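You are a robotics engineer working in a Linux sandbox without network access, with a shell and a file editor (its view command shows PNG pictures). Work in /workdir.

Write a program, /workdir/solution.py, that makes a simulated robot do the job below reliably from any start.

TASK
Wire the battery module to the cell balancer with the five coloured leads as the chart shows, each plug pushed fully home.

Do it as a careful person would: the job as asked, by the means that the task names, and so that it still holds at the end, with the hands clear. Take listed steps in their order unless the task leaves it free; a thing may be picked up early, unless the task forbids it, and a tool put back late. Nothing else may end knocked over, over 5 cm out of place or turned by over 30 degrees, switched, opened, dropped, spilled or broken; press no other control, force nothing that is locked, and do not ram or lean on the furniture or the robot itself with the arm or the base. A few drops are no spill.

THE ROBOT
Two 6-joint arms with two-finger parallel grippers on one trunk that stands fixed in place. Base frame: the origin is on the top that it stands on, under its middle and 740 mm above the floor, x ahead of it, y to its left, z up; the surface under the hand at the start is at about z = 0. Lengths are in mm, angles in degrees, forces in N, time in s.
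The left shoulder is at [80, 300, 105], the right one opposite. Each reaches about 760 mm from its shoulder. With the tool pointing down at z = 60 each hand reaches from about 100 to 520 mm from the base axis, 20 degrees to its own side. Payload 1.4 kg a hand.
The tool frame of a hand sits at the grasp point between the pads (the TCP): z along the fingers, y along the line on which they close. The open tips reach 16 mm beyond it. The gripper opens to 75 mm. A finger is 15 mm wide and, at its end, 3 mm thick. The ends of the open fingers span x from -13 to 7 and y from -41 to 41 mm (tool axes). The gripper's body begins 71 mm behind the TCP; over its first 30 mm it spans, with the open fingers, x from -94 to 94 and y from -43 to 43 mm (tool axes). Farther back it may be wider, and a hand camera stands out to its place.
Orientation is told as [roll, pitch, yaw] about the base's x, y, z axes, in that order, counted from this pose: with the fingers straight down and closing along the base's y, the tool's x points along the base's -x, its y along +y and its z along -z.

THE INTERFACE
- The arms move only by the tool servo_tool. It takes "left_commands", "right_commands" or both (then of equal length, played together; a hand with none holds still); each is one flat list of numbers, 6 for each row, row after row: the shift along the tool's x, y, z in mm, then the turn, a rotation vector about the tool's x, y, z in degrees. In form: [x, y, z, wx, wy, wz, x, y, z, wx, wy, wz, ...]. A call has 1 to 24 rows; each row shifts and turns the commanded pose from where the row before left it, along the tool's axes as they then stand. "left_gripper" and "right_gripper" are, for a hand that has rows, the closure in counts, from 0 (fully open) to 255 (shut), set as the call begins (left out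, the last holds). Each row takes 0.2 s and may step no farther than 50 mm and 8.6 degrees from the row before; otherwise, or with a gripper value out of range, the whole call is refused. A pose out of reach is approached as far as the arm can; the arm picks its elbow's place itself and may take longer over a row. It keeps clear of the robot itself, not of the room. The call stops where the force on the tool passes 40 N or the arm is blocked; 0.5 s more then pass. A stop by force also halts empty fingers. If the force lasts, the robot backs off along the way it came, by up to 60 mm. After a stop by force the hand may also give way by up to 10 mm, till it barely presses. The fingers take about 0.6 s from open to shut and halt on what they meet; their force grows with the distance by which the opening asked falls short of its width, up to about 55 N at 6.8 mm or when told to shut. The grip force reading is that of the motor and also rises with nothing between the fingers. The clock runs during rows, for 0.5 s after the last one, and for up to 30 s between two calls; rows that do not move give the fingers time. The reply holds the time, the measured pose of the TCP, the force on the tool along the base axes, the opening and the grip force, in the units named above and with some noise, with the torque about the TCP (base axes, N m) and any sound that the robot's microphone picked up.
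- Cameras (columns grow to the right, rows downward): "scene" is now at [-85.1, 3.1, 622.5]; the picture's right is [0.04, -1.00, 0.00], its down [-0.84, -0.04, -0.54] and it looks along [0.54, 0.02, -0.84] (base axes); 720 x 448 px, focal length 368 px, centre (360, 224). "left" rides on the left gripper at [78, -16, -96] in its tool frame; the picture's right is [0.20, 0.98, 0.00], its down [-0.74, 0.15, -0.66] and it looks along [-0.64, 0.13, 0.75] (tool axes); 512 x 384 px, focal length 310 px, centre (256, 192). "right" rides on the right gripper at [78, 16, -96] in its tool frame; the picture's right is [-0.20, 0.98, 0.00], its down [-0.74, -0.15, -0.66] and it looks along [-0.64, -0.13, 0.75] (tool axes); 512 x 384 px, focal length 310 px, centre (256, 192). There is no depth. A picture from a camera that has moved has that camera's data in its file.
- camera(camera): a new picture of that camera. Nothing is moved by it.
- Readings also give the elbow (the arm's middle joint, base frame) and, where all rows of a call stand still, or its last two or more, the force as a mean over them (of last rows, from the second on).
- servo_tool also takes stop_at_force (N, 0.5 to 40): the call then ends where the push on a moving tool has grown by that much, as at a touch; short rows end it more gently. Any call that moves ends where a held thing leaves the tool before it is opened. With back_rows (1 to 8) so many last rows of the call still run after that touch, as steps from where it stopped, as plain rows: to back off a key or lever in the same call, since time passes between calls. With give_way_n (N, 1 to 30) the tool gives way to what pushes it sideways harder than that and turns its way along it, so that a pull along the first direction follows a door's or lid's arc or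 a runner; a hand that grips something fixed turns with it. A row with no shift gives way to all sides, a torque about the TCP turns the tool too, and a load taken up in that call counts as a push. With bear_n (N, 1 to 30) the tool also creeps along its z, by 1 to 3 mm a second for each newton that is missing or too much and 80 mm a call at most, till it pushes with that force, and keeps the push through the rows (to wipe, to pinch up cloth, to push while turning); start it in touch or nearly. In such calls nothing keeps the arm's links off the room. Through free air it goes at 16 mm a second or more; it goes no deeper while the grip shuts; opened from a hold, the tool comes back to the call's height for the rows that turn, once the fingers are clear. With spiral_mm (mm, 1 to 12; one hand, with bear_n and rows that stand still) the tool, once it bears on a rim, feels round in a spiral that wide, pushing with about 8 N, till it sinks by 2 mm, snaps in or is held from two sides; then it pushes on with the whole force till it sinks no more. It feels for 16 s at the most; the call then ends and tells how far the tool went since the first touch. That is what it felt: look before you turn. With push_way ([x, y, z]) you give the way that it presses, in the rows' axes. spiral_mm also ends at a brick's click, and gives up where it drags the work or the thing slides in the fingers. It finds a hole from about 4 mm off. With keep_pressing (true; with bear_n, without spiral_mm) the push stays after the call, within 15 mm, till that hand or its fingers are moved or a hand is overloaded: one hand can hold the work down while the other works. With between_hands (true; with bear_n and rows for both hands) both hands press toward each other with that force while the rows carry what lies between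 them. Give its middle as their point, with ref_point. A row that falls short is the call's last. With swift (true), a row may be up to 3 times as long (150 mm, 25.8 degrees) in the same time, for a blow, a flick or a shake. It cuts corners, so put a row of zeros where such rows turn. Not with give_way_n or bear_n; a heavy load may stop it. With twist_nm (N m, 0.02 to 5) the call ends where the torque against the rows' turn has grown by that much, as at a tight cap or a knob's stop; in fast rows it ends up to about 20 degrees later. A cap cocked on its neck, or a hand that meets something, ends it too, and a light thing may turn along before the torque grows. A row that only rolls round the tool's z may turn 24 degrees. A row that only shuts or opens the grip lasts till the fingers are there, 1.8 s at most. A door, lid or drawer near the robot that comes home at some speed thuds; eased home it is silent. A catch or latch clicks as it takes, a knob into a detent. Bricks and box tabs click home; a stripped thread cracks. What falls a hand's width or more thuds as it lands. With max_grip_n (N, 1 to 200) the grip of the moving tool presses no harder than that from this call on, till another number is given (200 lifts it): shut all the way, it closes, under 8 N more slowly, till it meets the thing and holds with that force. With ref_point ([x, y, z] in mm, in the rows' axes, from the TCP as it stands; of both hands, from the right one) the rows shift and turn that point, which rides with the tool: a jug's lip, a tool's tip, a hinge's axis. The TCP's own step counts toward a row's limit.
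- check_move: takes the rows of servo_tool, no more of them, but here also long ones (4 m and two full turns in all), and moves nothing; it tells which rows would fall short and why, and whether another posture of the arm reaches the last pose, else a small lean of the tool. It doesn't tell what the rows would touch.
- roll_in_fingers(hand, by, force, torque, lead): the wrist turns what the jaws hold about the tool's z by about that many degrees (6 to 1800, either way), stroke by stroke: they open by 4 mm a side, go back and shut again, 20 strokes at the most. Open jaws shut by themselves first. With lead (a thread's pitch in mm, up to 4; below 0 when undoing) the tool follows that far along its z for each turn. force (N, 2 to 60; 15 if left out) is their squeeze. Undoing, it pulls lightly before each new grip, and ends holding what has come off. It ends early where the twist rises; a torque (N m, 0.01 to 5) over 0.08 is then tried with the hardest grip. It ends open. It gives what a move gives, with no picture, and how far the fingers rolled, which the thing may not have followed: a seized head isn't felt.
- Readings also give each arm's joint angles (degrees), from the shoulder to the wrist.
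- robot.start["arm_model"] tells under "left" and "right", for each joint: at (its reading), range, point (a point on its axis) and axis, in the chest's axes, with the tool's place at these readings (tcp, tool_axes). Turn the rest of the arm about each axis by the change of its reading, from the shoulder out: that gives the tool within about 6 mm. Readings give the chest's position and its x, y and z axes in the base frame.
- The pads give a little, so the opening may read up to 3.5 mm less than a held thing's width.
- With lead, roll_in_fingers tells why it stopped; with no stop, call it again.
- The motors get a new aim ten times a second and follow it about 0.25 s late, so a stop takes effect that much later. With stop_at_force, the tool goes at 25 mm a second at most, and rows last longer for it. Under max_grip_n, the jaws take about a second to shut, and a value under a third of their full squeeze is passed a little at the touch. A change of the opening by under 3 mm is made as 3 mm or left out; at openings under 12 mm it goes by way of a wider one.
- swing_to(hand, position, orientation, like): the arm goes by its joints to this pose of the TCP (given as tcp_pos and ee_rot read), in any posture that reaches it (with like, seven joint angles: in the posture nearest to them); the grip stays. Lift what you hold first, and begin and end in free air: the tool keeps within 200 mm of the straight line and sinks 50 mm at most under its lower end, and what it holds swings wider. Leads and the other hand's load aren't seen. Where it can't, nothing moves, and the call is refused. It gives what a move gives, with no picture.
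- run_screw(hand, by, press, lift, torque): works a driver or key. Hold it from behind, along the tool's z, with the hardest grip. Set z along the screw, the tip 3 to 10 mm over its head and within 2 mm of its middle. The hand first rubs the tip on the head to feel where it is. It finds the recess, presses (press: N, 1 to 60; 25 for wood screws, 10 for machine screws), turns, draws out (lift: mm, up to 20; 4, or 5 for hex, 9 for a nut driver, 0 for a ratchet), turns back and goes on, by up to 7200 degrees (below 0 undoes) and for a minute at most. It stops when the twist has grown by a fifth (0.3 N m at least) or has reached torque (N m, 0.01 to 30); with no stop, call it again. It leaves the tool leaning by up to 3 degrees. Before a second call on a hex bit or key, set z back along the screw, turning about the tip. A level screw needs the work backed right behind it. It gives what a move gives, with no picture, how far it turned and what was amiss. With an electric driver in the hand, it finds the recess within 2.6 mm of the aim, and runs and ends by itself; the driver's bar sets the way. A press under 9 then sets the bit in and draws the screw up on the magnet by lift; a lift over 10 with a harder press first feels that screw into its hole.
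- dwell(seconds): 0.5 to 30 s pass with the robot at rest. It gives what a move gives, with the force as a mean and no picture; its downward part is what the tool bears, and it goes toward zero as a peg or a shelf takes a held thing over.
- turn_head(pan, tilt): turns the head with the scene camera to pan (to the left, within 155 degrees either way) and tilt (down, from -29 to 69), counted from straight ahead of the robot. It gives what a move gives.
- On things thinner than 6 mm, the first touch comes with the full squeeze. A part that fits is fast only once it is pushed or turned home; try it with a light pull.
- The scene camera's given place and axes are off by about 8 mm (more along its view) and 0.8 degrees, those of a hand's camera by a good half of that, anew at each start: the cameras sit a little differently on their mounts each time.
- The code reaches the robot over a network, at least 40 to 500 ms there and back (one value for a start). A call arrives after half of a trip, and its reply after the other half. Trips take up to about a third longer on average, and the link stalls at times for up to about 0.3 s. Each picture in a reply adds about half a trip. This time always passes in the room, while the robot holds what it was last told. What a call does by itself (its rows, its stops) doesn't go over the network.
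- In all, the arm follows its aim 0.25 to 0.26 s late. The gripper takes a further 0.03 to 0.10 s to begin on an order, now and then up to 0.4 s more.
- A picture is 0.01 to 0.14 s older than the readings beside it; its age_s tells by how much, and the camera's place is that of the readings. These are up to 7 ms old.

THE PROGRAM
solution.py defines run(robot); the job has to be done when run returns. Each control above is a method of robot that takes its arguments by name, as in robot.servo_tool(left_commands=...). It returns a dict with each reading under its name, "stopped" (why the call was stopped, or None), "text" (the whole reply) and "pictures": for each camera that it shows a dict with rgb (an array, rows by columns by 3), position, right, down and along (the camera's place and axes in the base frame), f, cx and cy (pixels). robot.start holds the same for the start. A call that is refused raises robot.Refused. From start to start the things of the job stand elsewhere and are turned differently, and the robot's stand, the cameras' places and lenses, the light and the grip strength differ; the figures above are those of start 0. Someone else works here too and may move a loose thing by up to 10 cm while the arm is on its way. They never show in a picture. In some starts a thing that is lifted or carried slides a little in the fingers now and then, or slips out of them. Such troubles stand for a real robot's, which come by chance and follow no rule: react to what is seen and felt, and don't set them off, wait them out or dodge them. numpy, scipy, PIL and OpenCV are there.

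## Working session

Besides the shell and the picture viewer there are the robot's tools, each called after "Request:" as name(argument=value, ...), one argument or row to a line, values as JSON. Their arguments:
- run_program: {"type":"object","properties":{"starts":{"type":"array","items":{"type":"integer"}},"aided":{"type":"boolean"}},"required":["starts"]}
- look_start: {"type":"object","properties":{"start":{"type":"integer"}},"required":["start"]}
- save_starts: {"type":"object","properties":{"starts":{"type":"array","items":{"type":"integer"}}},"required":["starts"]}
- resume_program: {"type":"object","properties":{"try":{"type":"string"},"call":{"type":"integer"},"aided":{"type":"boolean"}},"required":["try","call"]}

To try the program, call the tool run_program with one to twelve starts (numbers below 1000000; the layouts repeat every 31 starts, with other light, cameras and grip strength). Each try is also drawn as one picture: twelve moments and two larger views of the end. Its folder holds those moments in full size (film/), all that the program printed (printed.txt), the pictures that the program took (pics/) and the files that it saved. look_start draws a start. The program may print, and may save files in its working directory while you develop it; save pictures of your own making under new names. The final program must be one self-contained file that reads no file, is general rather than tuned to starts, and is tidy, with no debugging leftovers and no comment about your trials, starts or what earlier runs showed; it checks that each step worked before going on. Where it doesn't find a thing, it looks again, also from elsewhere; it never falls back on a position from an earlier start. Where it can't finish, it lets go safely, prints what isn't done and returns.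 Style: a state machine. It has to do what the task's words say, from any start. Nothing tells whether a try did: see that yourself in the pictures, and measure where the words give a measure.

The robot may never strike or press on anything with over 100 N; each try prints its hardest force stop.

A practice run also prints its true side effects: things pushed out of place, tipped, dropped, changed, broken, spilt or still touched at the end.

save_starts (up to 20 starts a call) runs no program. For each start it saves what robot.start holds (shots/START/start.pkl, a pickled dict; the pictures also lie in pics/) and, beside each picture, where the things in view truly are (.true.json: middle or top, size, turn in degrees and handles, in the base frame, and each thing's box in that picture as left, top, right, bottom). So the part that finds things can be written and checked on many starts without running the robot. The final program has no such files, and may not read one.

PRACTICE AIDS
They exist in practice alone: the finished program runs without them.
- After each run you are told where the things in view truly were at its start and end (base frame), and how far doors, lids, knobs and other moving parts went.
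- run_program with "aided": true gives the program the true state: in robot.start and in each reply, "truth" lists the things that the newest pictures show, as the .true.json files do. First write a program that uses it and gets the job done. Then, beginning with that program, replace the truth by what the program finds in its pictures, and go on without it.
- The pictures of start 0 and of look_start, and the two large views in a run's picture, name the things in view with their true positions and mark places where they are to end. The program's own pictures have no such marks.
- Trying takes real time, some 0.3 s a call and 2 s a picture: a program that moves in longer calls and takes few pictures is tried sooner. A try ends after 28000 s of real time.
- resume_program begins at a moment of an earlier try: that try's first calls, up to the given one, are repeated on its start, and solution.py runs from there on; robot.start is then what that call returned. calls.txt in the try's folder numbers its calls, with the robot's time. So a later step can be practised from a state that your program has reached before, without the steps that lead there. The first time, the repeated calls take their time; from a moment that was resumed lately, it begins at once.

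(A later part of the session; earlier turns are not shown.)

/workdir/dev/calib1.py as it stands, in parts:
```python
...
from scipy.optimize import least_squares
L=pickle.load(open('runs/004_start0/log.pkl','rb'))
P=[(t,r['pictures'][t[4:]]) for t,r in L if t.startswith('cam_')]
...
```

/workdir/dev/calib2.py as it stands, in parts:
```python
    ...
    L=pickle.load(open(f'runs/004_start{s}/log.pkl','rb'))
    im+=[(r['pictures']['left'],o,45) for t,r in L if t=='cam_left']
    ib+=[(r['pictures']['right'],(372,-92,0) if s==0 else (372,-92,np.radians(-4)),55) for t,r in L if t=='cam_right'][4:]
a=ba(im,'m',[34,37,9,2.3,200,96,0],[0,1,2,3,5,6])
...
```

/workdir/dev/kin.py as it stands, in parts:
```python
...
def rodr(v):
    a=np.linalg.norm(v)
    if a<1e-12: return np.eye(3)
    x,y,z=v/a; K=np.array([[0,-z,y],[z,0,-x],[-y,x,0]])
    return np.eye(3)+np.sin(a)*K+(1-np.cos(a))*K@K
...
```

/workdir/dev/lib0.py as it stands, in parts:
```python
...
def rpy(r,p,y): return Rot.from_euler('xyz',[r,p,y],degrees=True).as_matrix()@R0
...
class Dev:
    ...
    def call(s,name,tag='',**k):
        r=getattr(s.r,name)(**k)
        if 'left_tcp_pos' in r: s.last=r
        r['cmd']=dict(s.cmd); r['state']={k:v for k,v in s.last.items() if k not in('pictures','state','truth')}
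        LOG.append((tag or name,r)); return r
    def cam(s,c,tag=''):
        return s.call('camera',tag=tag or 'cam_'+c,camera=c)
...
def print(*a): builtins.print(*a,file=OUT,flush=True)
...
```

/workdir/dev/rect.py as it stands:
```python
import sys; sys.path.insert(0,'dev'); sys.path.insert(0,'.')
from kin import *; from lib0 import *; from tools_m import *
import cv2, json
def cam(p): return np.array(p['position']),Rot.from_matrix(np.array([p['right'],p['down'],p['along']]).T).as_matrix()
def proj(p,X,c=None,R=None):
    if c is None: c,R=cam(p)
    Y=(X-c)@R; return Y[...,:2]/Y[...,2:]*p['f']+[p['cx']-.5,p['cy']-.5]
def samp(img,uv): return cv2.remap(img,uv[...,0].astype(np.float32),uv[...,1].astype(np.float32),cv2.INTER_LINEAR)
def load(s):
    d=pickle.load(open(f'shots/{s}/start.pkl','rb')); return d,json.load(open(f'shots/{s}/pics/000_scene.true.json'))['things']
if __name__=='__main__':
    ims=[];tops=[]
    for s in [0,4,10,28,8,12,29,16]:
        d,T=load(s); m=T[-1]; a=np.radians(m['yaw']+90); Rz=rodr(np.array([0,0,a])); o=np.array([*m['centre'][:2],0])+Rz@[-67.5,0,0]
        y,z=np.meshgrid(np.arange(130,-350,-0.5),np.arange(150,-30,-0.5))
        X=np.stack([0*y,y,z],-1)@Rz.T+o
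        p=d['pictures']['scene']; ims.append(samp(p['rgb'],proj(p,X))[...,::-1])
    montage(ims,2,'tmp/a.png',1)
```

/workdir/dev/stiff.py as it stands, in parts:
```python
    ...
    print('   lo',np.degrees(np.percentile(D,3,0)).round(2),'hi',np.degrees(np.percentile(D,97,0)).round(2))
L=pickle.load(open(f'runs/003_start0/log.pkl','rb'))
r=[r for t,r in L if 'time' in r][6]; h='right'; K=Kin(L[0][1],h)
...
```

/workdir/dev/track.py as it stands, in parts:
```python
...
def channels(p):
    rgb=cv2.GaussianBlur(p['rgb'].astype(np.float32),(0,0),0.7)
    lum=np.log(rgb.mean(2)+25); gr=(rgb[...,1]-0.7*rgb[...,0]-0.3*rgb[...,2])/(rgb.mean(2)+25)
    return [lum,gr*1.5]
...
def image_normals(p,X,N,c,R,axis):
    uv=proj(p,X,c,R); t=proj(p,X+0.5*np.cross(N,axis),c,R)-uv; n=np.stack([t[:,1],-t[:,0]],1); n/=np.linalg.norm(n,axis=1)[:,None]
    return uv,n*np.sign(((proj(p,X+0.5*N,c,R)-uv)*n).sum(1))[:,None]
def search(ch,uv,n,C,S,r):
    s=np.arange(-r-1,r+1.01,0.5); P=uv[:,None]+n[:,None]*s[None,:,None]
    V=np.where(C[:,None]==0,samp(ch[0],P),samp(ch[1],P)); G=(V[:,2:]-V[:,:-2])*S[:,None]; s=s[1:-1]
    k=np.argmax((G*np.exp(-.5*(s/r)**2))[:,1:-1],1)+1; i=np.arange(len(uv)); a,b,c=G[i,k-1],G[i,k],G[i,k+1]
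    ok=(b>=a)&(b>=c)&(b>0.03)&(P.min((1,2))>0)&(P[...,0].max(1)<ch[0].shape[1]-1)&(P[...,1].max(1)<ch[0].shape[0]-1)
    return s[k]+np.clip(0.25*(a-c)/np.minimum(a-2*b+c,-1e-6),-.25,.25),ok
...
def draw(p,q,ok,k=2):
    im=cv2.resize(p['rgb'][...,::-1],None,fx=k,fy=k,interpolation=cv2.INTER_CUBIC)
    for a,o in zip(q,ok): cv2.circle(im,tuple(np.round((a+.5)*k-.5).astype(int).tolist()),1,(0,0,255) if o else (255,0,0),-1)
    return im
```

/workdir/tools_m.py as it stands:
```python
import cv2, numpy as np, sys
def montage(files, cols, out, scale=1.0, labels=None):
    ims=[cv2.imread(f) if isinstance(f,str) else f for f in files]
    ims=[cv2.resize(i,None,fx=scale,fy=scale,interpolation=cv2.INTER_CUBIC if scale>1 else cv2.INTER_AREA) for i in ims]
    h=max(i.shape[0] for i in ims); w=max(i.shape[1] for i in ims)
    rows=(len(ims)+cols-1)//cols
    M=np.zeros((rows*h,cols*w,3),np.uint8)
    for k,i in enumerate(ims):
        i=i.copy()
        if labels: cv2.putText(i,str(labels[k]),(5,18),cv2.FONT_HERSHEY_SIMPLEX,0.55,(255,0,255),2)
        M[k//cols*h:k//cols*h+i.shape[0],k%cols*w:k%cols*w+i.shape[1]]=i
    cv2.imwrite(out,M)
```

```bash
cd /workdir; grep -v "^settle\|^appr" runs/005_start0/out.txt | sed -e 's/ err .* dq/ dq/' | cut -c1-230; ls runs/005_start0/pics | grep png | tr '\n' ' '
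```

```text
 l t 1.8 at [329.5 294.9 149.9] [ -0.5 -29.4   0.1] dq [-0.4  0.4 -0.4  0.6 -0.7 -0.3] F [3.6, 0.7, 2.9] w 74.9 0.2  
 r t 3.7 at [ 328.8 -294.7  149. ] [  0.2 -29.1   0.1] dq [-0.1  0.6 -0.4  0.8 -0.3 -0.2] F [-0.4, -1.0, 1.2] w 0.0 36.4  
 r t 6.0 at [298.8 -92.7 118.8] [  0.2 -29.6   0.2] dq [-0.4 -0.6  0.8 -0.3 -0.6 -0.6] F [-0.6, -4.6, -3.6] w 0.0 35.9  
 r t 7.3 at [320.7 -89.7  65.2] [  0.1 -30.5  -0.1] dq [ 0.2 -0.5 -0.6  0.7  0.4  0.1] F [-1.3, 1.0, 2.2] w 0.0 35.6  
   left over [-1.3 -1.2 -2.7] [-0.4  0.5 -0. ] [-0.11  0.5   0.57 -0.67 -0.33 -0.04] [ 0.01 -0.35 -0.11 -0.22  0.02 -0.06]
   left over [ 1.1  1.5 -0.2] [ 0.  -0.1  0. ] [ 0.01 -0.35 -0.11 -0.22  0.02 -0.06] [-0.1  -0.36  0.3   0.11 -0.1  -0.07]
   left over [0.5 0.5 0.2] [ 0.3  0.1 -0.2] [-0.1  -0.36  0.3   0.1  -0.1  -0.07] [ 0.12 -0.07  0.13  0.    0.23 -0.13]
   left over [-0.8  0.7  0.6] [ 0.2 -0.   0. ] [ 0.12 -0.07  0.13  0.    0.23 -0.13] [-0.13  0.15 -0.02 -0.07  0.06 -0.18]
   left over [0.8 0.7 0.4] [ 0.2 -0.3  0. ] [-0.13  0.15 -0.02 -0.07  0.06 -0.18] [-0.04  0.07 -0.07  0.34 -0.09 -0.  ]
   left over [-0.4 -0.6 -0.3] [ 0.1  0.1 -0.2] [-0.17  0.21 -0.21  0.3  -0.14 -0.13] [ 0.09  0.1  -0.15 -0.    0.1  -0.12]
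   left over [-0.2  0.2 -0.3] [-0.   0.  -0.1] [ 0.09  0.1  -0.15 -0.    0.1  -0.12] [-0.06 -0.04 -0.02  0.01 -0.06 -0.16]
   left over [ 0.5 -0.2  0.6] [-0.1 -0.1  0.1] [-0.06 -0.04 -0.02  0.01 -0.06 -0.16] [ 0.04  0.03  0.08 -0.02 -0.05  0.24]
   left over [-0.4 -0.1 -0.4] [-0.   0.  -0.1] [ 0.04  0.03  0.08 -0.02 -0.05  0.24] [-0.05  0.03 -0.12  0.04 -0.06 -0.15]
   left over [ 0.6 -0.7 -0.2] [-0.  -0.1 -0.2] [-0.05  0.03 -0.12  0.04 -0.06 -0.15] [ 0.12  0.03 -0.1   0.13 -0.1  -0.06]
   left over [0.  0.1 0.5] [-0.1 -0.1  0. ] [ 0.25  0.18 -0.27  0.19 -0.04  0.08] [-0.08  0.03  0.07 -0.08 -0.13  0.02]
   left over [ 0.2 -0.3  0.4] [ 0.1 -0.  -0. ] [-0.08  0.03  0.07 -0.08 -0.13  0.02] [ 0.1   0.09 -0.01 -0.01  0.08  0.02]
   left over [-0.1 -0.3 -1. ] [-0.1  0.1 -0. ] [ 0.1   0.09 -0.   -0.02  0.07  0.02] [ 0.03 -0.12 -0.08  0.05 -0.   -0.03]
   left over [ 1.  -0.4  0.5] [-0.   0.  -0.1] [ 0.03 -0.12 -0.08  0.05 -0.   -0.03] [ 0.18 -0.07  0.19 -0.09  0.03  0.07]
   left over [ 0.6 -0.2  0. ] [ 0.  -0.1  0. ] [ 0.18 -0.07  0.19 -0.09  0.03  0.07] [ 0.07  0.   -0.03  0.14 -0.04  0.1 ]
   left over [-0.1 -0.4 -0.2] [-0.1  0.1  0.1] [ 0.07  0.07  0.14 -0.1  -0.04  0.1 ] [ 0.05 -0.03  0.02 -0.08  0.05  0.1 ]
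   left over [-0.5  0.3  0.2] [-0.1 -0.   0.1] [ 0.05 -0.03  0.02 -0.08  0.05  0.1 ] [-0.13  0.02  0.04 -0.09 -0.05  0.05]
   left over [ 0.1 -0.4  0.3] [-0.1 -0.   0. ] [-0.13  0.02  0.04 -0.09 -0.05  0.05] [ 0.04  0.03  0.04 -0.09 -0.02  0.11]
   left over [-0.4 -0.2 -0.2] [-0.2 -0.   0.1] [ 0.04  0.03  0.04 -0.09 -0.02  0.11] [-0.08 -0.01 -0.03 -0.06 -0.11  0.07]
   left over [-0.6  0.5 -0.2] [-0.1 -0.   0.1] [-0.08 -0.01 -0.03 -0.06 -0.11  0.07] [-0.17 -0.03 -0.01 -0.02 -0.06  0.01]
   left over [-1.9  0.3 -1.9] [-0.4  0.1  0.1] [-0.84 -0.41 -0.29  0.42 -0.32 -0.65] [-0.42 -0.2  -0.17 -0.09 -0.37 -0.27]
   left over [ 0.5 -0.7  1.5] [ 0.2 -0.3 -0.2] [-0.42 -0.2  -0.17 -0.09 -0.37 -0.27] [ 0.09  0.36 -0.12  0.07 -0.12 -0.07]
   left over [-0.2  1.   1.7] [ 0.3 -0.1  0. ] [ 0.09  0.36 -0.11  0.07 -0.12 -0.07] [-0.06  0.24  0.1  -0.08  0.14 -0.14]
   left over [ 0.3 -1.7 -1.9] [-0.3  0.1 -0.3] [-0.06  0.24  0.1  -0.08  0.14 -0.14] [ 0.14 -0.22 -0.16  0.04 -0.23 -0.08]
   left over [0.3 0.1 0.2] [ 0.1 -0.1 -0. ] [ 0.14 -0.22 -0.16  0.04 -0.23 -0.08] [ 0.02  0.05 -0.04  0.11 -0.02 -0.03]
   left over [-3.9 -1.   0.7] [-0.1  0.1  0.5] [-1.24  2.25 -1.86 -0.68 -0.51 -1.26] [-0.3   0.76 -0.62 -0.22  0.06  0.14]
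   left over [-4.5 -2.2  1.1] [-0.7  0.8  0.4] [-0.3   0.76 -0.62 -0.22  0.06  0.14] [-0.21  0.3   0.19 -1.49  0.09  0.18]
   left over [-4.3 -1.7  0.7] [-0.5  0.7  0.2] [-0.21  0.3   0.19 -1.49  0.09  0.18] [-0.24  0.29  0.08 -1.26  0.06 -0.07]
   left over [-4.  -1.8  0.6] [-0.5  0.6  0.2] [-0.24  0.29  0.08 -1.26  0.06 -0.07] [-0.22  0.31  0.01 -1.12  0.01 -0.03]
   left over [-3.6 -2.2  0.4] [-0.5  0.6  0.2] [-0.22  0.31  0.01 -1.12  0.01 -0.03] [-0.12  0.3  -0.03 -1.04  0.05  0.08]
   left over [-9.4 -2.9  1.3] [-0.9  1.6  0.6] [-0.73  1.04 -0.82 -1.19 -0.19 -0.52] [-0.48  0.62  0.11 -2.52  0.42 -0.03]
   left over [-13.   -4.2   1.5] [-1.5  2.2  1. ] [-0.96  1.22 -0.54 -2.63  0.23 -0.5 ] [-0.74  0.74  0.2  -3.54  0.37  0.11]
   left over [-16.5  -5.1   0.9] [-1.4  2.6  1.4] [-1.21  1.34 -0.46 -3.64  0.19 -0.35] [-0.79  1.3  -0.48 -3.55  0.84  0.31]
   left over [-33.6 -11.5   0.2] [-2.5  6.1  2. ] [-1.25  1.91 -1.15 -3.63  0.66 -0.14] [-1.11  2.09 -0.74 -7.59  2.31  0.1 ]
push r t 47.2 at [333.9 -95.7  57.3] [  0.6 -32.    0.2] dq [ 2.1 -1.2  0.6 10.5 -3.2 -1.6] F [-19.1, -2.7, 11.2] w 0.0 0.0  
   F [3, 0, 0] off [15.5  5.8 -2.9] [ 0.5 -2.   0.5] est [-9.4 -5.7  3.7] [ 1.12 -1.82  0.05] read [-19.1, -2.7, 11.2] [0.42, -1.71, 0.37]
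push r t 48.7 at [335.6 -95.5  57.3] [  0.7 -32.9  -0.2] dq [ 2.5 -1.3  1.6 12.6 -4.5 -1.5] F [-23.6, -4.5, 10.1] w 0.0 0.0  
   F [6, 0, 0] off [17.2  6.  -2.9] [ 0.6 -2.9  0.2] est [-3.6 -3.7  5.9] [ 0.59 -0.77 -0.11] read [-23.6, -4.5, 10.1] [0.47, -2.04, 0.38]
push r t 50.2 at [336.7 -96.2  57.5] [  0.6 -33.3  -0.3] dq [ 3.1 -1.3  2.4 16.2 -6.5 -1.5] F [-26.8, -4.1, 7.9] w 0.0 0.0  
   F [10, 0, 0] off [18.3  5.3 -2.7] [ 0.5 -3.3  0. ] est [ 1.2 -2.5  6.6] [ 0.33 -0.43 -0.21] read [-26.8, -4.1, 7.9] [0.47, -2.13, 0.43]
push r t 52.2 at [339.  -97.4  58. ] [  0.2 -34.2  -0.2] dq [ 3.8 -1.4  3.6 20.3 -8.7 -1.8] F [-33.3, -4.9, 8.0] w 0.0 0.1  
   F [15, 0, 0] off [20.6  4.1 -2.2] [ 0.2 -4.2 -0.1] est [ 7.7 -0.6  8. ] [-0.05  0.27 -0.43] read [-33.3, -4.9, 8.0] [0.62, -2.69, 0.6]
push r t 53.6 at [ 323.5 -104.    52.9] [ -2.2 -30.5   2.7] dq [  4.9  -1.4   4.5  29.2 -12.9  -2.5] F [0.6, 1.1, 0.5] w 0.0 0.1 stopped in row 4 (right hand): the force on the tool passed its limit at 45 N (the readings are from 
   F [20, 0, 0] off [ 5.1 -2.5 -7.3] [-1.9 -0.5  1.6] est [15.1 -1.2  5.2] [ 0.35 -0.23 -0.39] read [0.6, 1.1, 0.5] [0.0, 0.16, 0.03]
push r t 57.4 at [ 334.4 -106.5   61.2] [ -1.5 -34.    0.7] dq [  5.1  -2.5   5.7  32.  -13.7  -2.3] F [1.7, 1.9, 0.8] w 0.0 0.2 stopped in row 16 (right hand): the force on the tool passed its limit at 42 N (the readings are from
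   F [25, 0, 0] off [16. -5.  1.] [-1.2 -4.  -0.1] est [24.5  7.1  6.4] [-1.39  1.61 -1.08] read [1.7, 1.9, 0.8] [-0.01, 0.17, -0.01]
push r t 61.2 at [ 331.7 -115.4   63.6] [ -2.7 -33.9   1.1] dq [  5.2  -3.7   7.2  38.  -16.3  -2.9] F [-1.7, 0.8, 0.8] w 0.0 0.0 stopped in row 16 (right hand): the force on the tool passed its limit at 46 N (the readings are fro
   F [30, 0, 0] off [ 13.3 -13.9   3.4] [-2.3 -3.9 -0.3] est [35.2 15.8  6.4] [-3.    2.99 -1.91] read [-1.7, 0.8, 0.8] [0.03, 0.07, 0.0]
push r t 64.3 at [ 331.7 -118.    63. ] [ -3.7 -33.8   1.5] dq [ 3.1 -3.9  4.7 23.7 -6.8 -3.1] F [0.4, 2.9, 0.7] w 0.0 0.0 stopped in row 11 (right hand): the force on the tool passed its limit at 41 N (the readings are from after
   F [15, 0, 0] off [ 13.3 -16.5   2.8] [-3.1 -3.8 -0.5] est [18.9 15.2  6. ] [-2.63  2.75 -1.76] read [0.4, 2.9, 0.7] [-0.03, 0.16, 0.0]
push r t 66.2 at [ 344.5 -106.6   67.7] [  0.4 -36.1  -2.9] dq [ 0.7 -3.4  1.2  6.2  2.2 -0.9] F [-20.7, -11.0, 9.1] w 0.0 0.3  
   F [0, 0, 0] off [26.1 -5.1  7.5] [ 0.2 -6.1 -2.7] est [-2.9  8.9  5.3] [-1.56  1.5  -0.87] read [-20.7, -11.0, 9.1] [0.76, -1.57, 0.18]
 r t 67.7 at [ 301.5 -111.5  104.6] [  2.8 -35.2  -3. ] dq [-0.5  0.2  0.5 -6.   2.4  0.1] F [4.8, 3.3, 1.1] w 0.0 0.0  
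 l t 69.6 at [255.1 150.  103.6] [ -1.  -29.   -0.1] dq [-0.1 -1.  -0.4  1.4 -1.4 -0.2] F [-0.8, 0.5, 1.2] w 42.9 0.2  
 l t 70.9 at [265.3 145.1  49.2] [ -2.6 -30.8  -2. ] dq [ 0.3 -0.9 -0.4  1.5 -0.1  0.6] F [0.0, -3.0, 2.5] w 42.9 0.1  
   left over [-4.7  2.6 -3.4] [0.5 0.9 0.1] [-0.41  0.85  0.47 -1.49  0.09 -0.58] [-0.15  0.12 -0.57 -0.6   0.14 -0.3 ]
   left over [-0.3  0.7 -1.4] [ 0.2  0.2 -0.3] [-0.15  0.12 -0.57 -0.6   0.14 -0.3 ] [ 0.14 -0.12 -0.19  0.17  0.19  0.41]
   left over [-1.5 -0.8  2. ] [-0.2  0.2 -0. ] [ 0.13 -0.13 -0.19  0.17  0.18  0.41] [-0.22  0.26  0.35 -0.75  0.13 -0.33]
   left over [ 0.7 -0.8  1.6] [-0.4 -0.3  0.1] [-0.22  0.26  0.35 -0.75  0.14 -0.33] [ 0.    0.26  0.08  0.08  0.02 -0.12]
   left over [-0.8 -0.2 -0.7] [-0.2  0.2  0.1] [ 0.    0.26  0.08  0.08  0.02 -0.12] [-0.   -0.   -0.12  0.02  0.19 -0.21]
down l t 77.7 at [268.2 144.8  30.9] [ -2.3 -30.8  -2.2] dq [ 0.4 -0.9 -0.4  1.4 -1.   0.7] F [-0.3, 0.6, 2.8] w 42.9 0.0  
   left over [-0.3 -0.7  0.9] [ 0.   0.2 -0. ] [-0.    1.45  2.51 -4.07  0.19 -0.21] [-0.09 -0.11  0.37 -0.46  0.07 -0.15]
down l t 78.8 at [267.4 144.8  21.9] [ -2.3 -30.7  -2.1] dq [ 0.6 -0.7 -0.6  1.8 -0.2  0.5] F [-0.2, 1.2, 0.9] w 42.9 0.1  
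   left over [-1.1 -0.7 -0.1] [0.  0.3 0.1] [-0.09  0.8   1.71 -2.71  0.07 -0.15] [-0.2  -0.15  0.2  -0.39  0.04 -0.37]
down l t 79.9 at [268.8 144.4  20.3] [ -2.6 -30.9  -1.9] dq [ 0.6 -0.8 -1.1  2.4 -0.4  0.9] F [-1.7, -0.9, 5.8] w 42.9 0.1  
   left over [ 0.3 -1.1  2.3] [-0.3  0.1  0.1] [-0.2   0.34  0.85 -1.53  0.04 -0.37] [ 0.01  0.1   0.52 -0.61  0.17 -0.25]
down l t 81.0 at [268.8 144.5  20.1] [ -2.4 -31.4  -2.5] dq [ 0.5 -1.6 -1.7  3.3 -0.9  0.7] F [-2.7, 0.7, 11.1] w 42.9 0.1  
   left over [ 0.3 -1.   5.1] [-0.1 -0.4 -0.4] [ 0.01  0.49  1.   -1.47  0.17 -0.25] [-0.22  0.78  0.58 -0.93 -0.11  0.21]
down l t 82.1 at [268.5 144.1  19.3] [ -2.9 -31.4  -2.2] dq [ 0.6 -3.  -2.5  4.8  0.2 -0.2] F [-4.5, 4.1, 19.5] w 42.6 0.1  
   left over [ 0.  -1.4  7.3] [-0.5 -0.4 -0.3] [-0.22  1.17  1.06 -1.8  -0.11  0.21] [-0.11  1.31  0.71 -1.34  0.21  0.12]
down l t 83.1 at [268.1 145.3  16.7] [ -2.5 -31.2  -2.4] dq [ 0.8 -4.3 -3.3  6.5 -0.9  0.2] F [-9.7, 3.6, 29.0] w 42.6 0.0  
   left over [-0.4 -0.2  7.7] [-0.2 -0.2 -0.3] [-0.11  1.72  1.17 -2.22  0.21  0.12] [-0.05  1.35  0.89 -1.9   0.12  0.24]
 r t 86.9 at [278.1 -33.   74.9] [ -6.1 -42.8  82.4] dq [-0.1 -0.2  1.  -5.8  2.6  0.1] F [-4.4, -1.6, 0.0] w 0.0 0.1  
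   left over [-0.8 -0.7  3. ] [-0.3 -0.2 -0.2] [-0.   -0.13 -0.16  0.29 -0.   -0.  ] [-0.2   0.7   0.16 -0.56  0.04 -0.07]
 l t 90.5 at [267.4 144.4  21. ] [ -2.9 -31.4  -2.3] dq [ 0.5 -0.4  0.4  0.8 -0.4  0.3] F [0.4, -0.3, -0.3] w 10.6 54.9  
 l t 92.0 at [265.1 145.8  46.4] [ -2.  -30.2  -2.9] dq [ 0.3  0.1  0.5  0.2 -0.3 -0.1] F [0.8, -0.4, -3.7] w 10.6 55.3  
 l t 93.8 at [321.6 181.   46. ] [ -2.1 -29.7  -2.6] dq [ 0.4 -0.8  0.7  1.4 -0.2  0.3] F [-3.8, 0.7, -0.6] w 10.6 55.0  
000_left.png 000_right.png 000_scene.png 042_right.png 048_right.png 053_right.png 059_right.png 073_left.png 081_left.png 084_right.png 087_left.png 088_right.png 091_left.png 092_right.png 094_left.png 095_right.png 
```

```bash
cd /workdir; python3 -c "
from tools_m import *
d='runs/005_start0/pics/'
ims=[cv2.imread(d+f)[::-1,::-1] for f in ['073_left.png','081_left.png','087_left.png','094_left.png','088_right.png','095_right.png']]
montage(ims,3,'tmp/a.png',1.25)
montage([ims[2][160:384,150:340],ims[3][160:384,150:340]],2,'tmp/b.png',3.5)
"
```

```text
(no output)
```

View /workdir/tmp/a.png

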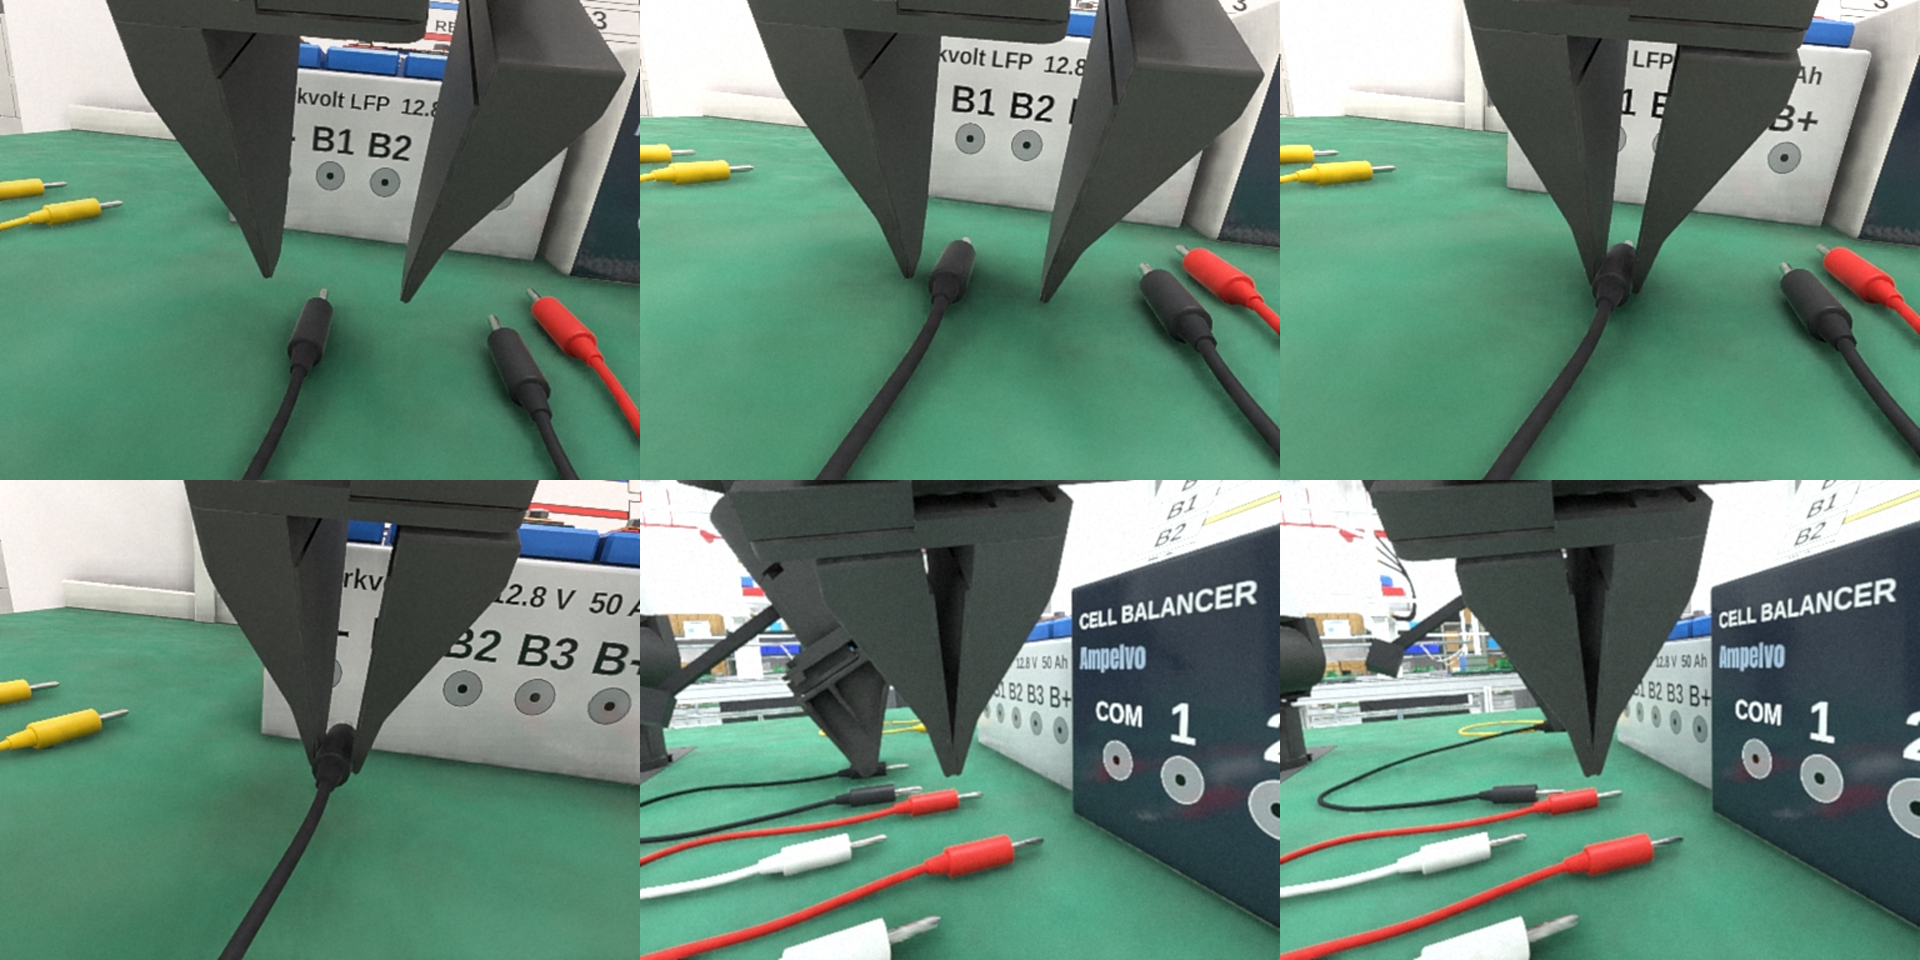

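```bash
cd /workdir; cat > dev/prof.py <<'E'
from track import *
def grid(im,xs,ys,k,step=10):
    im=np.ascontiguousarray(im)
    for v in range(int(np.ceil(min(xs)/step))*step,int(max(xs))+1,step):
        i=int(np.argmin(abs(xs-v))); im[::4,i]=(255,0,255); 
        if v%(2*step)==0: cv2.putText(im,str(v),(i,12),0,.4,(255,0,0),1)
    for v in range(int(np.ceil(min(ys)/step))*step,int(max(ys))+1,step):
        i=int(np.argmin(abs(ys-v))); im[i,::4]=(255,0,255); cv2.putText(im,str(v),(0,i),0,.4,(255,0,0),1)
    return im
if __name__=='__main__':
    ims=[]
    for run,idx,yy in (('004_start0',1,-6),('004_start4',1,-6),('004_start0',3,0)):
        L=pickle.load(open(f'runs/{run}/log.pkl','rb')); r=[r for t,r in L if t=='cam_right'][idx]; p=r['pictures']['right']; st=r['state']
        c=np.array(st['left_tcp_pos']); R=rpy(*st['left_ee_rot'])
        xs=np.arange(-130,130,.4); zs=np.arange(-190,50,.4); x,z=np.meshgrid(xs,zs)
        X=np.stack([x,0*x+yy,z],-1) if idx==1 else np.stack([0*x,x,z],-1)
        im=samp(p['rgb'],proj(p,X@R.T+c))[...,::-1]; im=(255*(im/255.)**.6).astype(np.uint8)
        ims.append(grid(im,xs,zs,1))
    montage(ims,3,'tmp/a.png')
E
python3 dev/prof.py
```

```text
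(no output)
```

View /workdir/tmp/a.png

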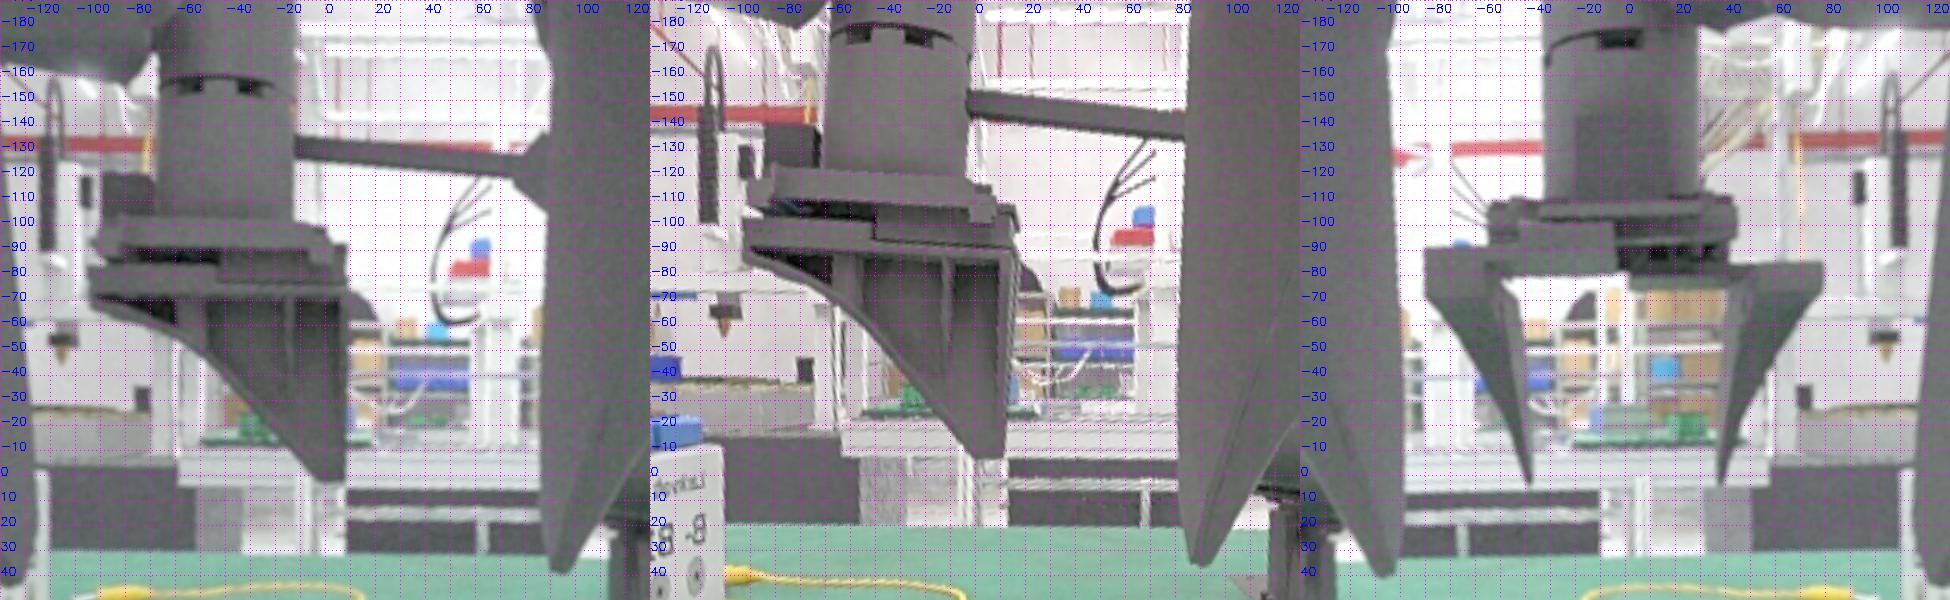

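```bash
cd /workdir; cat > dev/prof2.py <<'E'
from prof import *
ims=[]
for s,h in ((0,'right'),(3,'left'),(6,'right'),(7,'left'),(14,'right'),(11,'right')):
    d=pickle.load(open(f'shots/{s}/start.pkl','rb')); p=d['pictures'][h]; c,R=cam(p)
    T=[t for t in json.load(open(f'shots/{s}/pics/000_{h}.true.json'))['things'] if 'plug' in t['name']]
    if not T: continue
    t=min(T,key=lambda t:np.linalg.norm(proj(p,np.array(t['centre']))-[256,130]))
    a=np.radians(t['yaw']+90); u=np.array([np.cos(a),np.sin(a),0]); o=np.array(t['centre']); v=np.cross(u,o-c); v/=np.linalg.norm(v)
    xs=np.arange(-60,60,.125); ys=np.arange(-24,24,.125); x,y=np.meshgrid(xs,ys)
    ims.append(grid(samp(p['rgb'],proj(p,o+x[...,None]*u+y[...,None]*v))[...,::-1],xs,ys,1,5))
montage(ims,2,'tmp/a.png')
E
python3 dev/prof2.py
```

```text
(no output)
```

View /workdir/tmp/a.png

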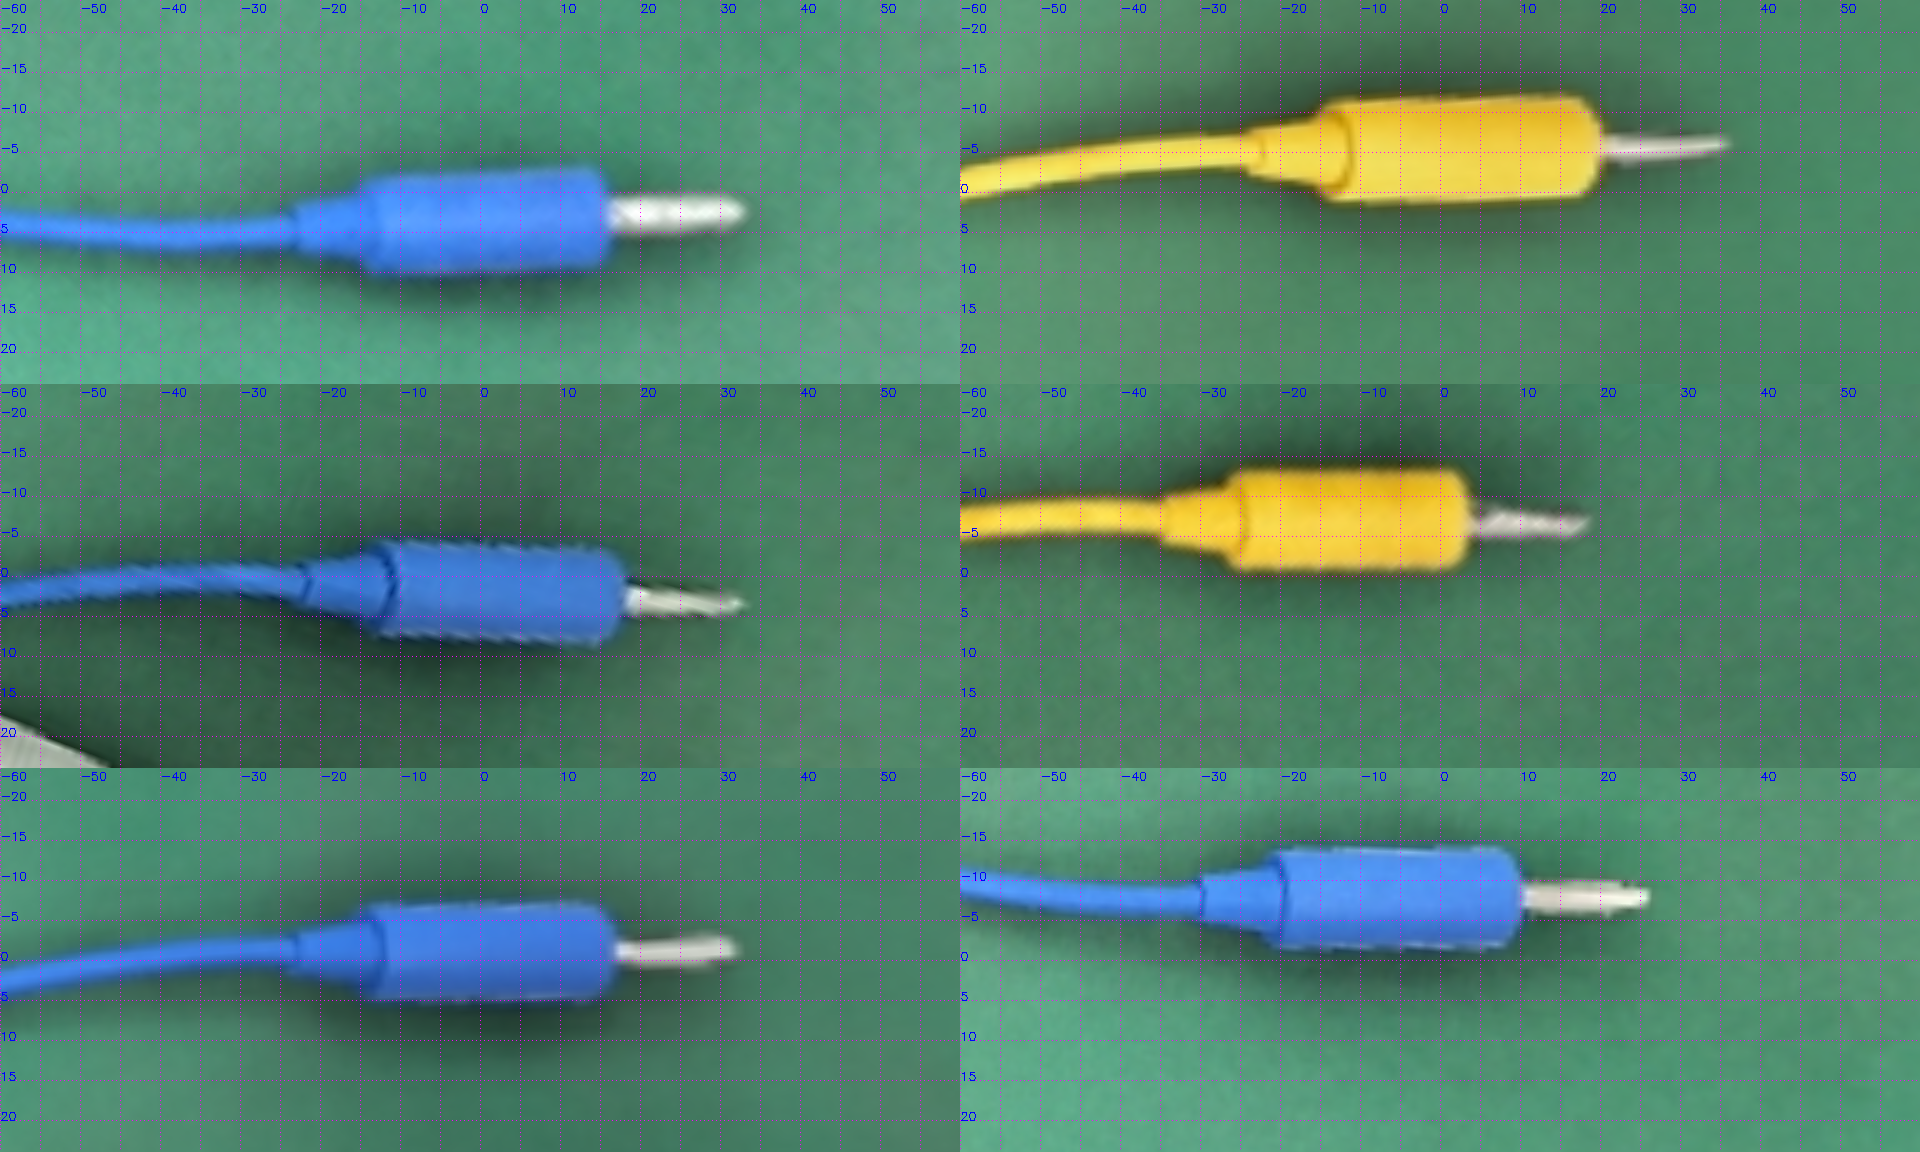

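```bash
cd /workdir; cat > dev/fing.py <<'E'
from track import *
np.set_printoptions(suppress=True,linewidth=170)
KN=np.array([0,4,10,18,26,34,42,50,58.])
def toolcam(p,st,h):
    c,R=cam(p); t=np.array(st[h+'_tcp_pos']); T=rpy(*st[h+'_ee_rot']); return T.T@(c-t),T.T@R
def model(g,w,cy):
    zt,xe=g[:2]; th=g[2:11]; far=g[11:20]; X=[];N=[];A=[]
    s=np.arange(1.5,57,1.5)
    for side in(-1,1):
        for a in s:
            t=np.interp(a,KN,th); dt=np.interp(a+.5,KN,th)-np.interp(a-.5,KN,th)
            X.append([xe,side*(w/2+t),zt-a]); N.append([0,side,dt]); A.append([1,0,0])
            if side*cy<w/2-1:
                if a<45:
                    t=np.interp(a,KN,far); dt=np.interp(a+.5,KN,far)-np.interp(a-.5,KN,far)
                    X.append([t,side*w/2,zt-a]); N.append([-1,0,-dt]); A.append([0,1,0])
            else: X.append([xe,side*w/2,zt-a]); N.append([0,-side,0]); A.append([1,0,0])
        for t in(.3,.5,.7): X.append([xe,side*(w/2+t*th[0]),zt]); N.append([0,0,1]); A.append([1,0,0])
    return np.array(X),np.array(N,float),np.array(A,float)
def cp(tc,d): return tc[0]+d[:3],rodr(d[3:]/200)@tc[1]
PR=np.array([1/4,1/4,1/4,1/1.5,1/1.5,1/1.5])*.5
def fit1(p,tc,w,g,d=None,rs=(14,8,5,3,2,1.5)):
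    ch=channels(p); X,N,A=model(g,w,tc[0][1]); d=np.zeros(6) if d is None else d
    for r in rs:
        uv,n=image_normals(p,X,N,*cp(tc,d),A); off,ok=search(ch,uv,n,np.zeros(len(X)),np.ones(len(X)),r); q=uv+n*off[:,None]
        d=least_squares(lambda d:np.r_[((proj(p,X,*cp(tc,d))-q)*n).sum(1)[ok],d*PR],d,loss='cauchy',f_scale=r/3).x
    return d,q,n,ok
if __name__=='__main__':
    items=[]
    for s in range(0,40):
        st=pickle.load(open(f'shots/{s}/start.pkl','rb'))
        for h in('left','right'): p=st['pictures'][h]; items.append((p,toolcam(p,st,h),st[h+'_width'],(s,h)))
    for h in('left','right'):
        T=[i[1] for i in items if i[3][1]==h]; print(h,np.mean([t[0] for t in T],0).round(2),np.std([t[0] for t in T],0).round(2),np.mean([t[1] for t in T],0).round(4).tolist())
    for run in ('003_start0','005_start0'):
        for t,r in pickle.load(open(f'runs/{run}/log.pkl','rb')):
            if t=='cam_left' and 11<r['state']['left_width']<50: p=r['pictures']['left']; items.append((p,toolcam(p,r['state'],'left'),r['state']['left_width'],(0,'left')))
    keys=sorted(set(i[3] for i in items)); ki=[keys.index(i[3]) for i in items]
    g=np.r_[8,7,2,3,4.5,6.5,10.5,15.5,20.5,25.5,30,-4,-8,-13,-19,-26,-33,-40,-48,-60.]; D=np.zeros((len(keys),6))
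    from scipy.sparse import lil_matrix
    for it in range(5):
        obs=[fit1(p,tc,w,g,D[k].copy(),(16,8,5,3) if it<3 else (3,2,1.5)) for (p,tc,w,_),k in zip(items,ki)]
        for o,k in zip(obs,ki): D[k]=o[0]
        g0=g.copy()
        def res(x):
            M={}; out=[]
            for (p,tc,w,key),k,(d,q,n,ok) in zip(items,ki,obs):
                kk=(round(w,1),key[1])
                if kk not in M: M[kk]=model(x[:20],w,tc[0][1])[0]
                out.append(((proj(p,M[kk],*cp(tc,x[20+6*k:][:6]))-q)*n).sum(1)[ok])
            return np.concatenate(out+[(x[20:].reshape(-1,6)*PR).ravel(),(x[:20]-g0)*.05])
        x0=np.r_[g,D.ravel()]; m=len(res(x0)); Sp=lil_matrix((m,len(x0))); Sp[:,:20]=1; a=0
        for k,o in zip(ki,obs): Sp[a:a+o[3].sum(),20+6*k:26+6*k]=1; a+=o[3].sum()
        for j in range(D.size): Sp[a+j,20+j]=1
        r=least_squares(res,x0,jac_sparsity=Sp,loss='cauchy',f_scale=.6,max_nfev=25,x_scale='jac'); g=r.x[:20]; D=r.x[20:].reshape(-1,6)
        print(g.round(1),np.median(np.abs(r.fun)).round(2))
    for h in('left','right'):
        E=D[[k[1]==h for k in keys]]; print(h,E.mean(0).round(2),E.std(0).round(2),np.abs(E).max(0).round(1))
    print(D[:2].round(1))
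    montage([draw(items[i][0],obs[i][1],obs[i][3],1)[::-1,::-1] for i in (0,1,5,57,80,81)],3,'tmp/a.png',1.25)
E
time python3 dev/fing.py
```

```text
Traceback (most recent call last):
  File "/workdir/dev/fing.py", line 37, in <module>
    if t=='cam_left' and 11<r['state']['left_width']<50: p=r['pictures']['left']; items.append((p,toolcam(p,r['state'],'left'),r['state']['left_width'],(0,'left')))
                            ~^^^^^^^^^
KeyError: 'state'

real	0m0.661s
user	0m0.612s
sys	0m0.169s
```

View /workdir/tmp/a.png

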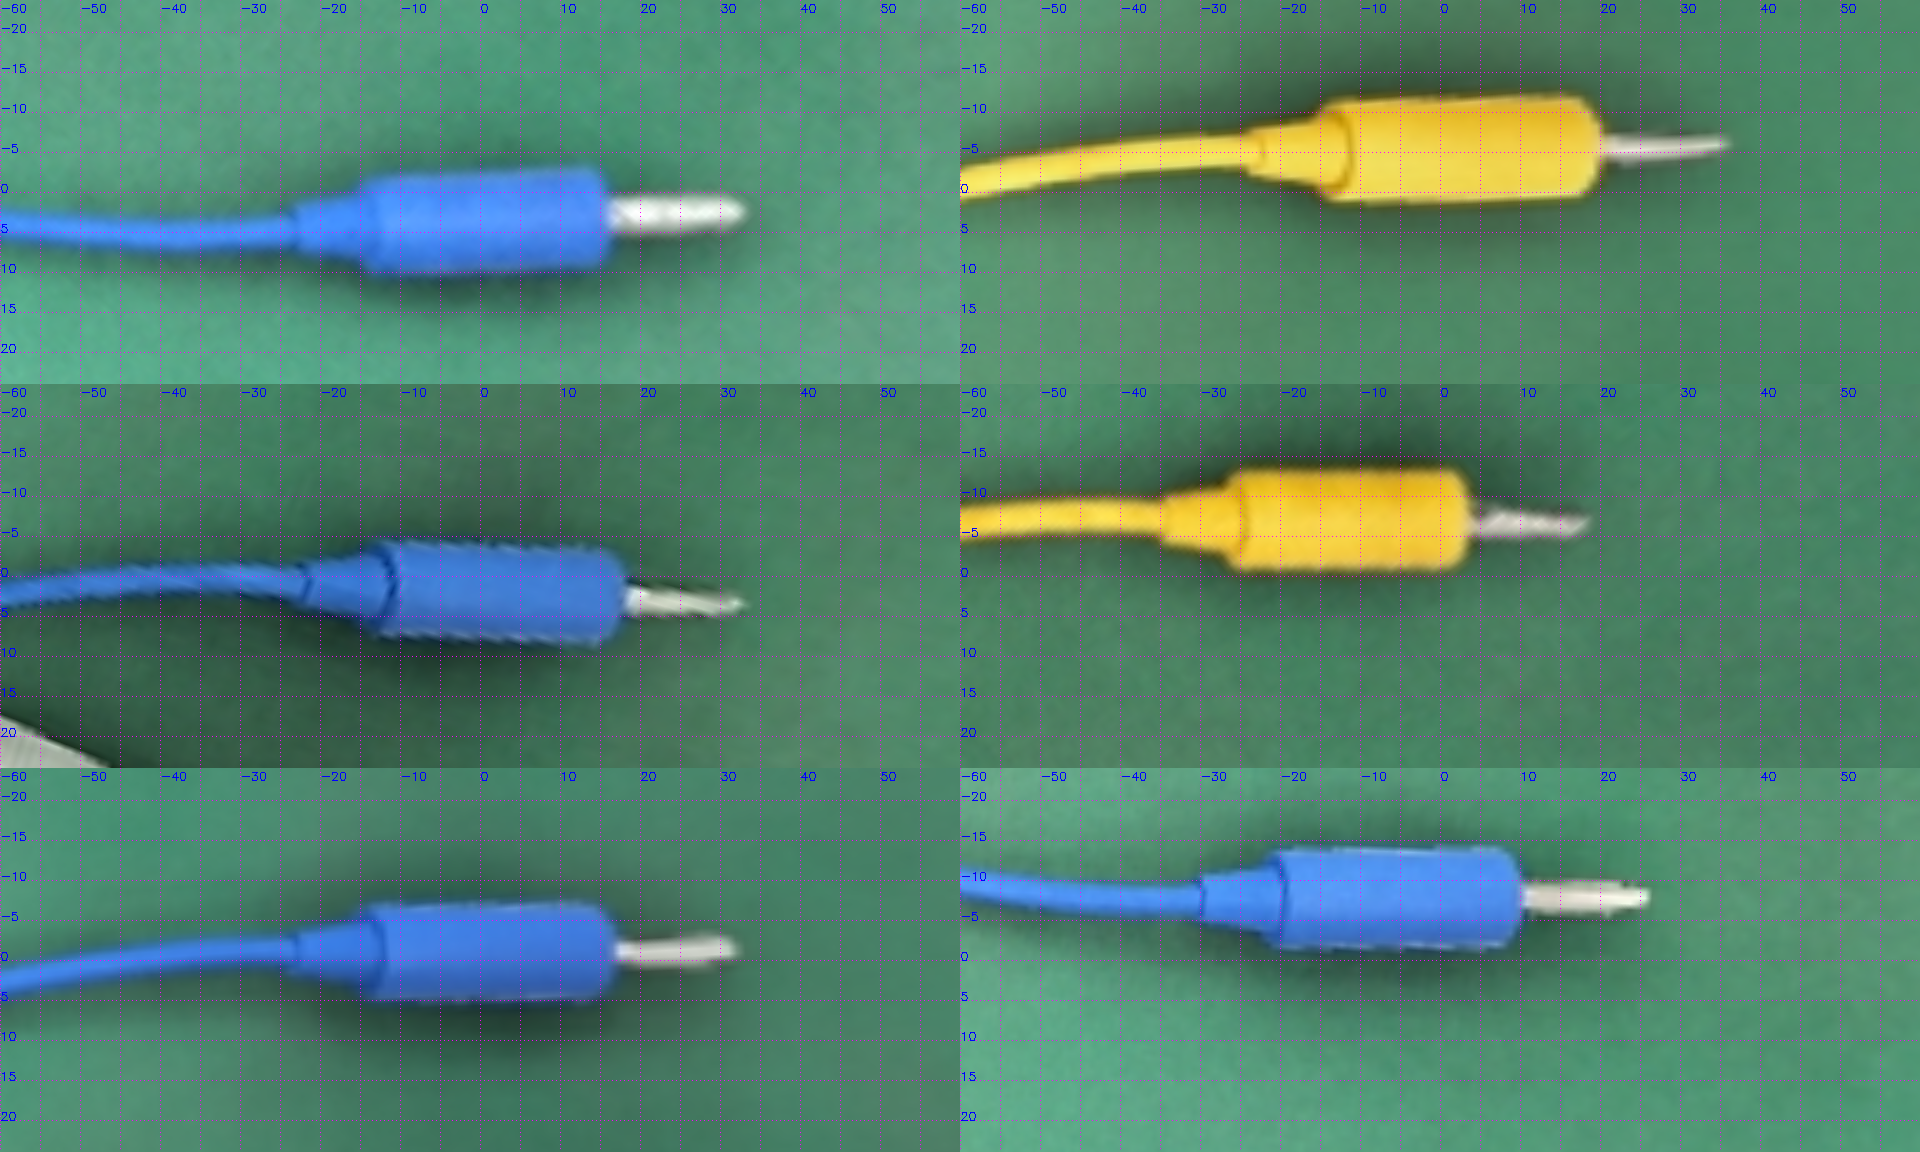

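```bash
cd /workdir; sed -i "s/for run in ('003_start0','005_start0'):/for run in ('005_start0',):/" dev/fing.py; time python3 dev/fing.py
```

```text
real	0m43.758s
user	0m45.204s
sys	0m0.181s
```

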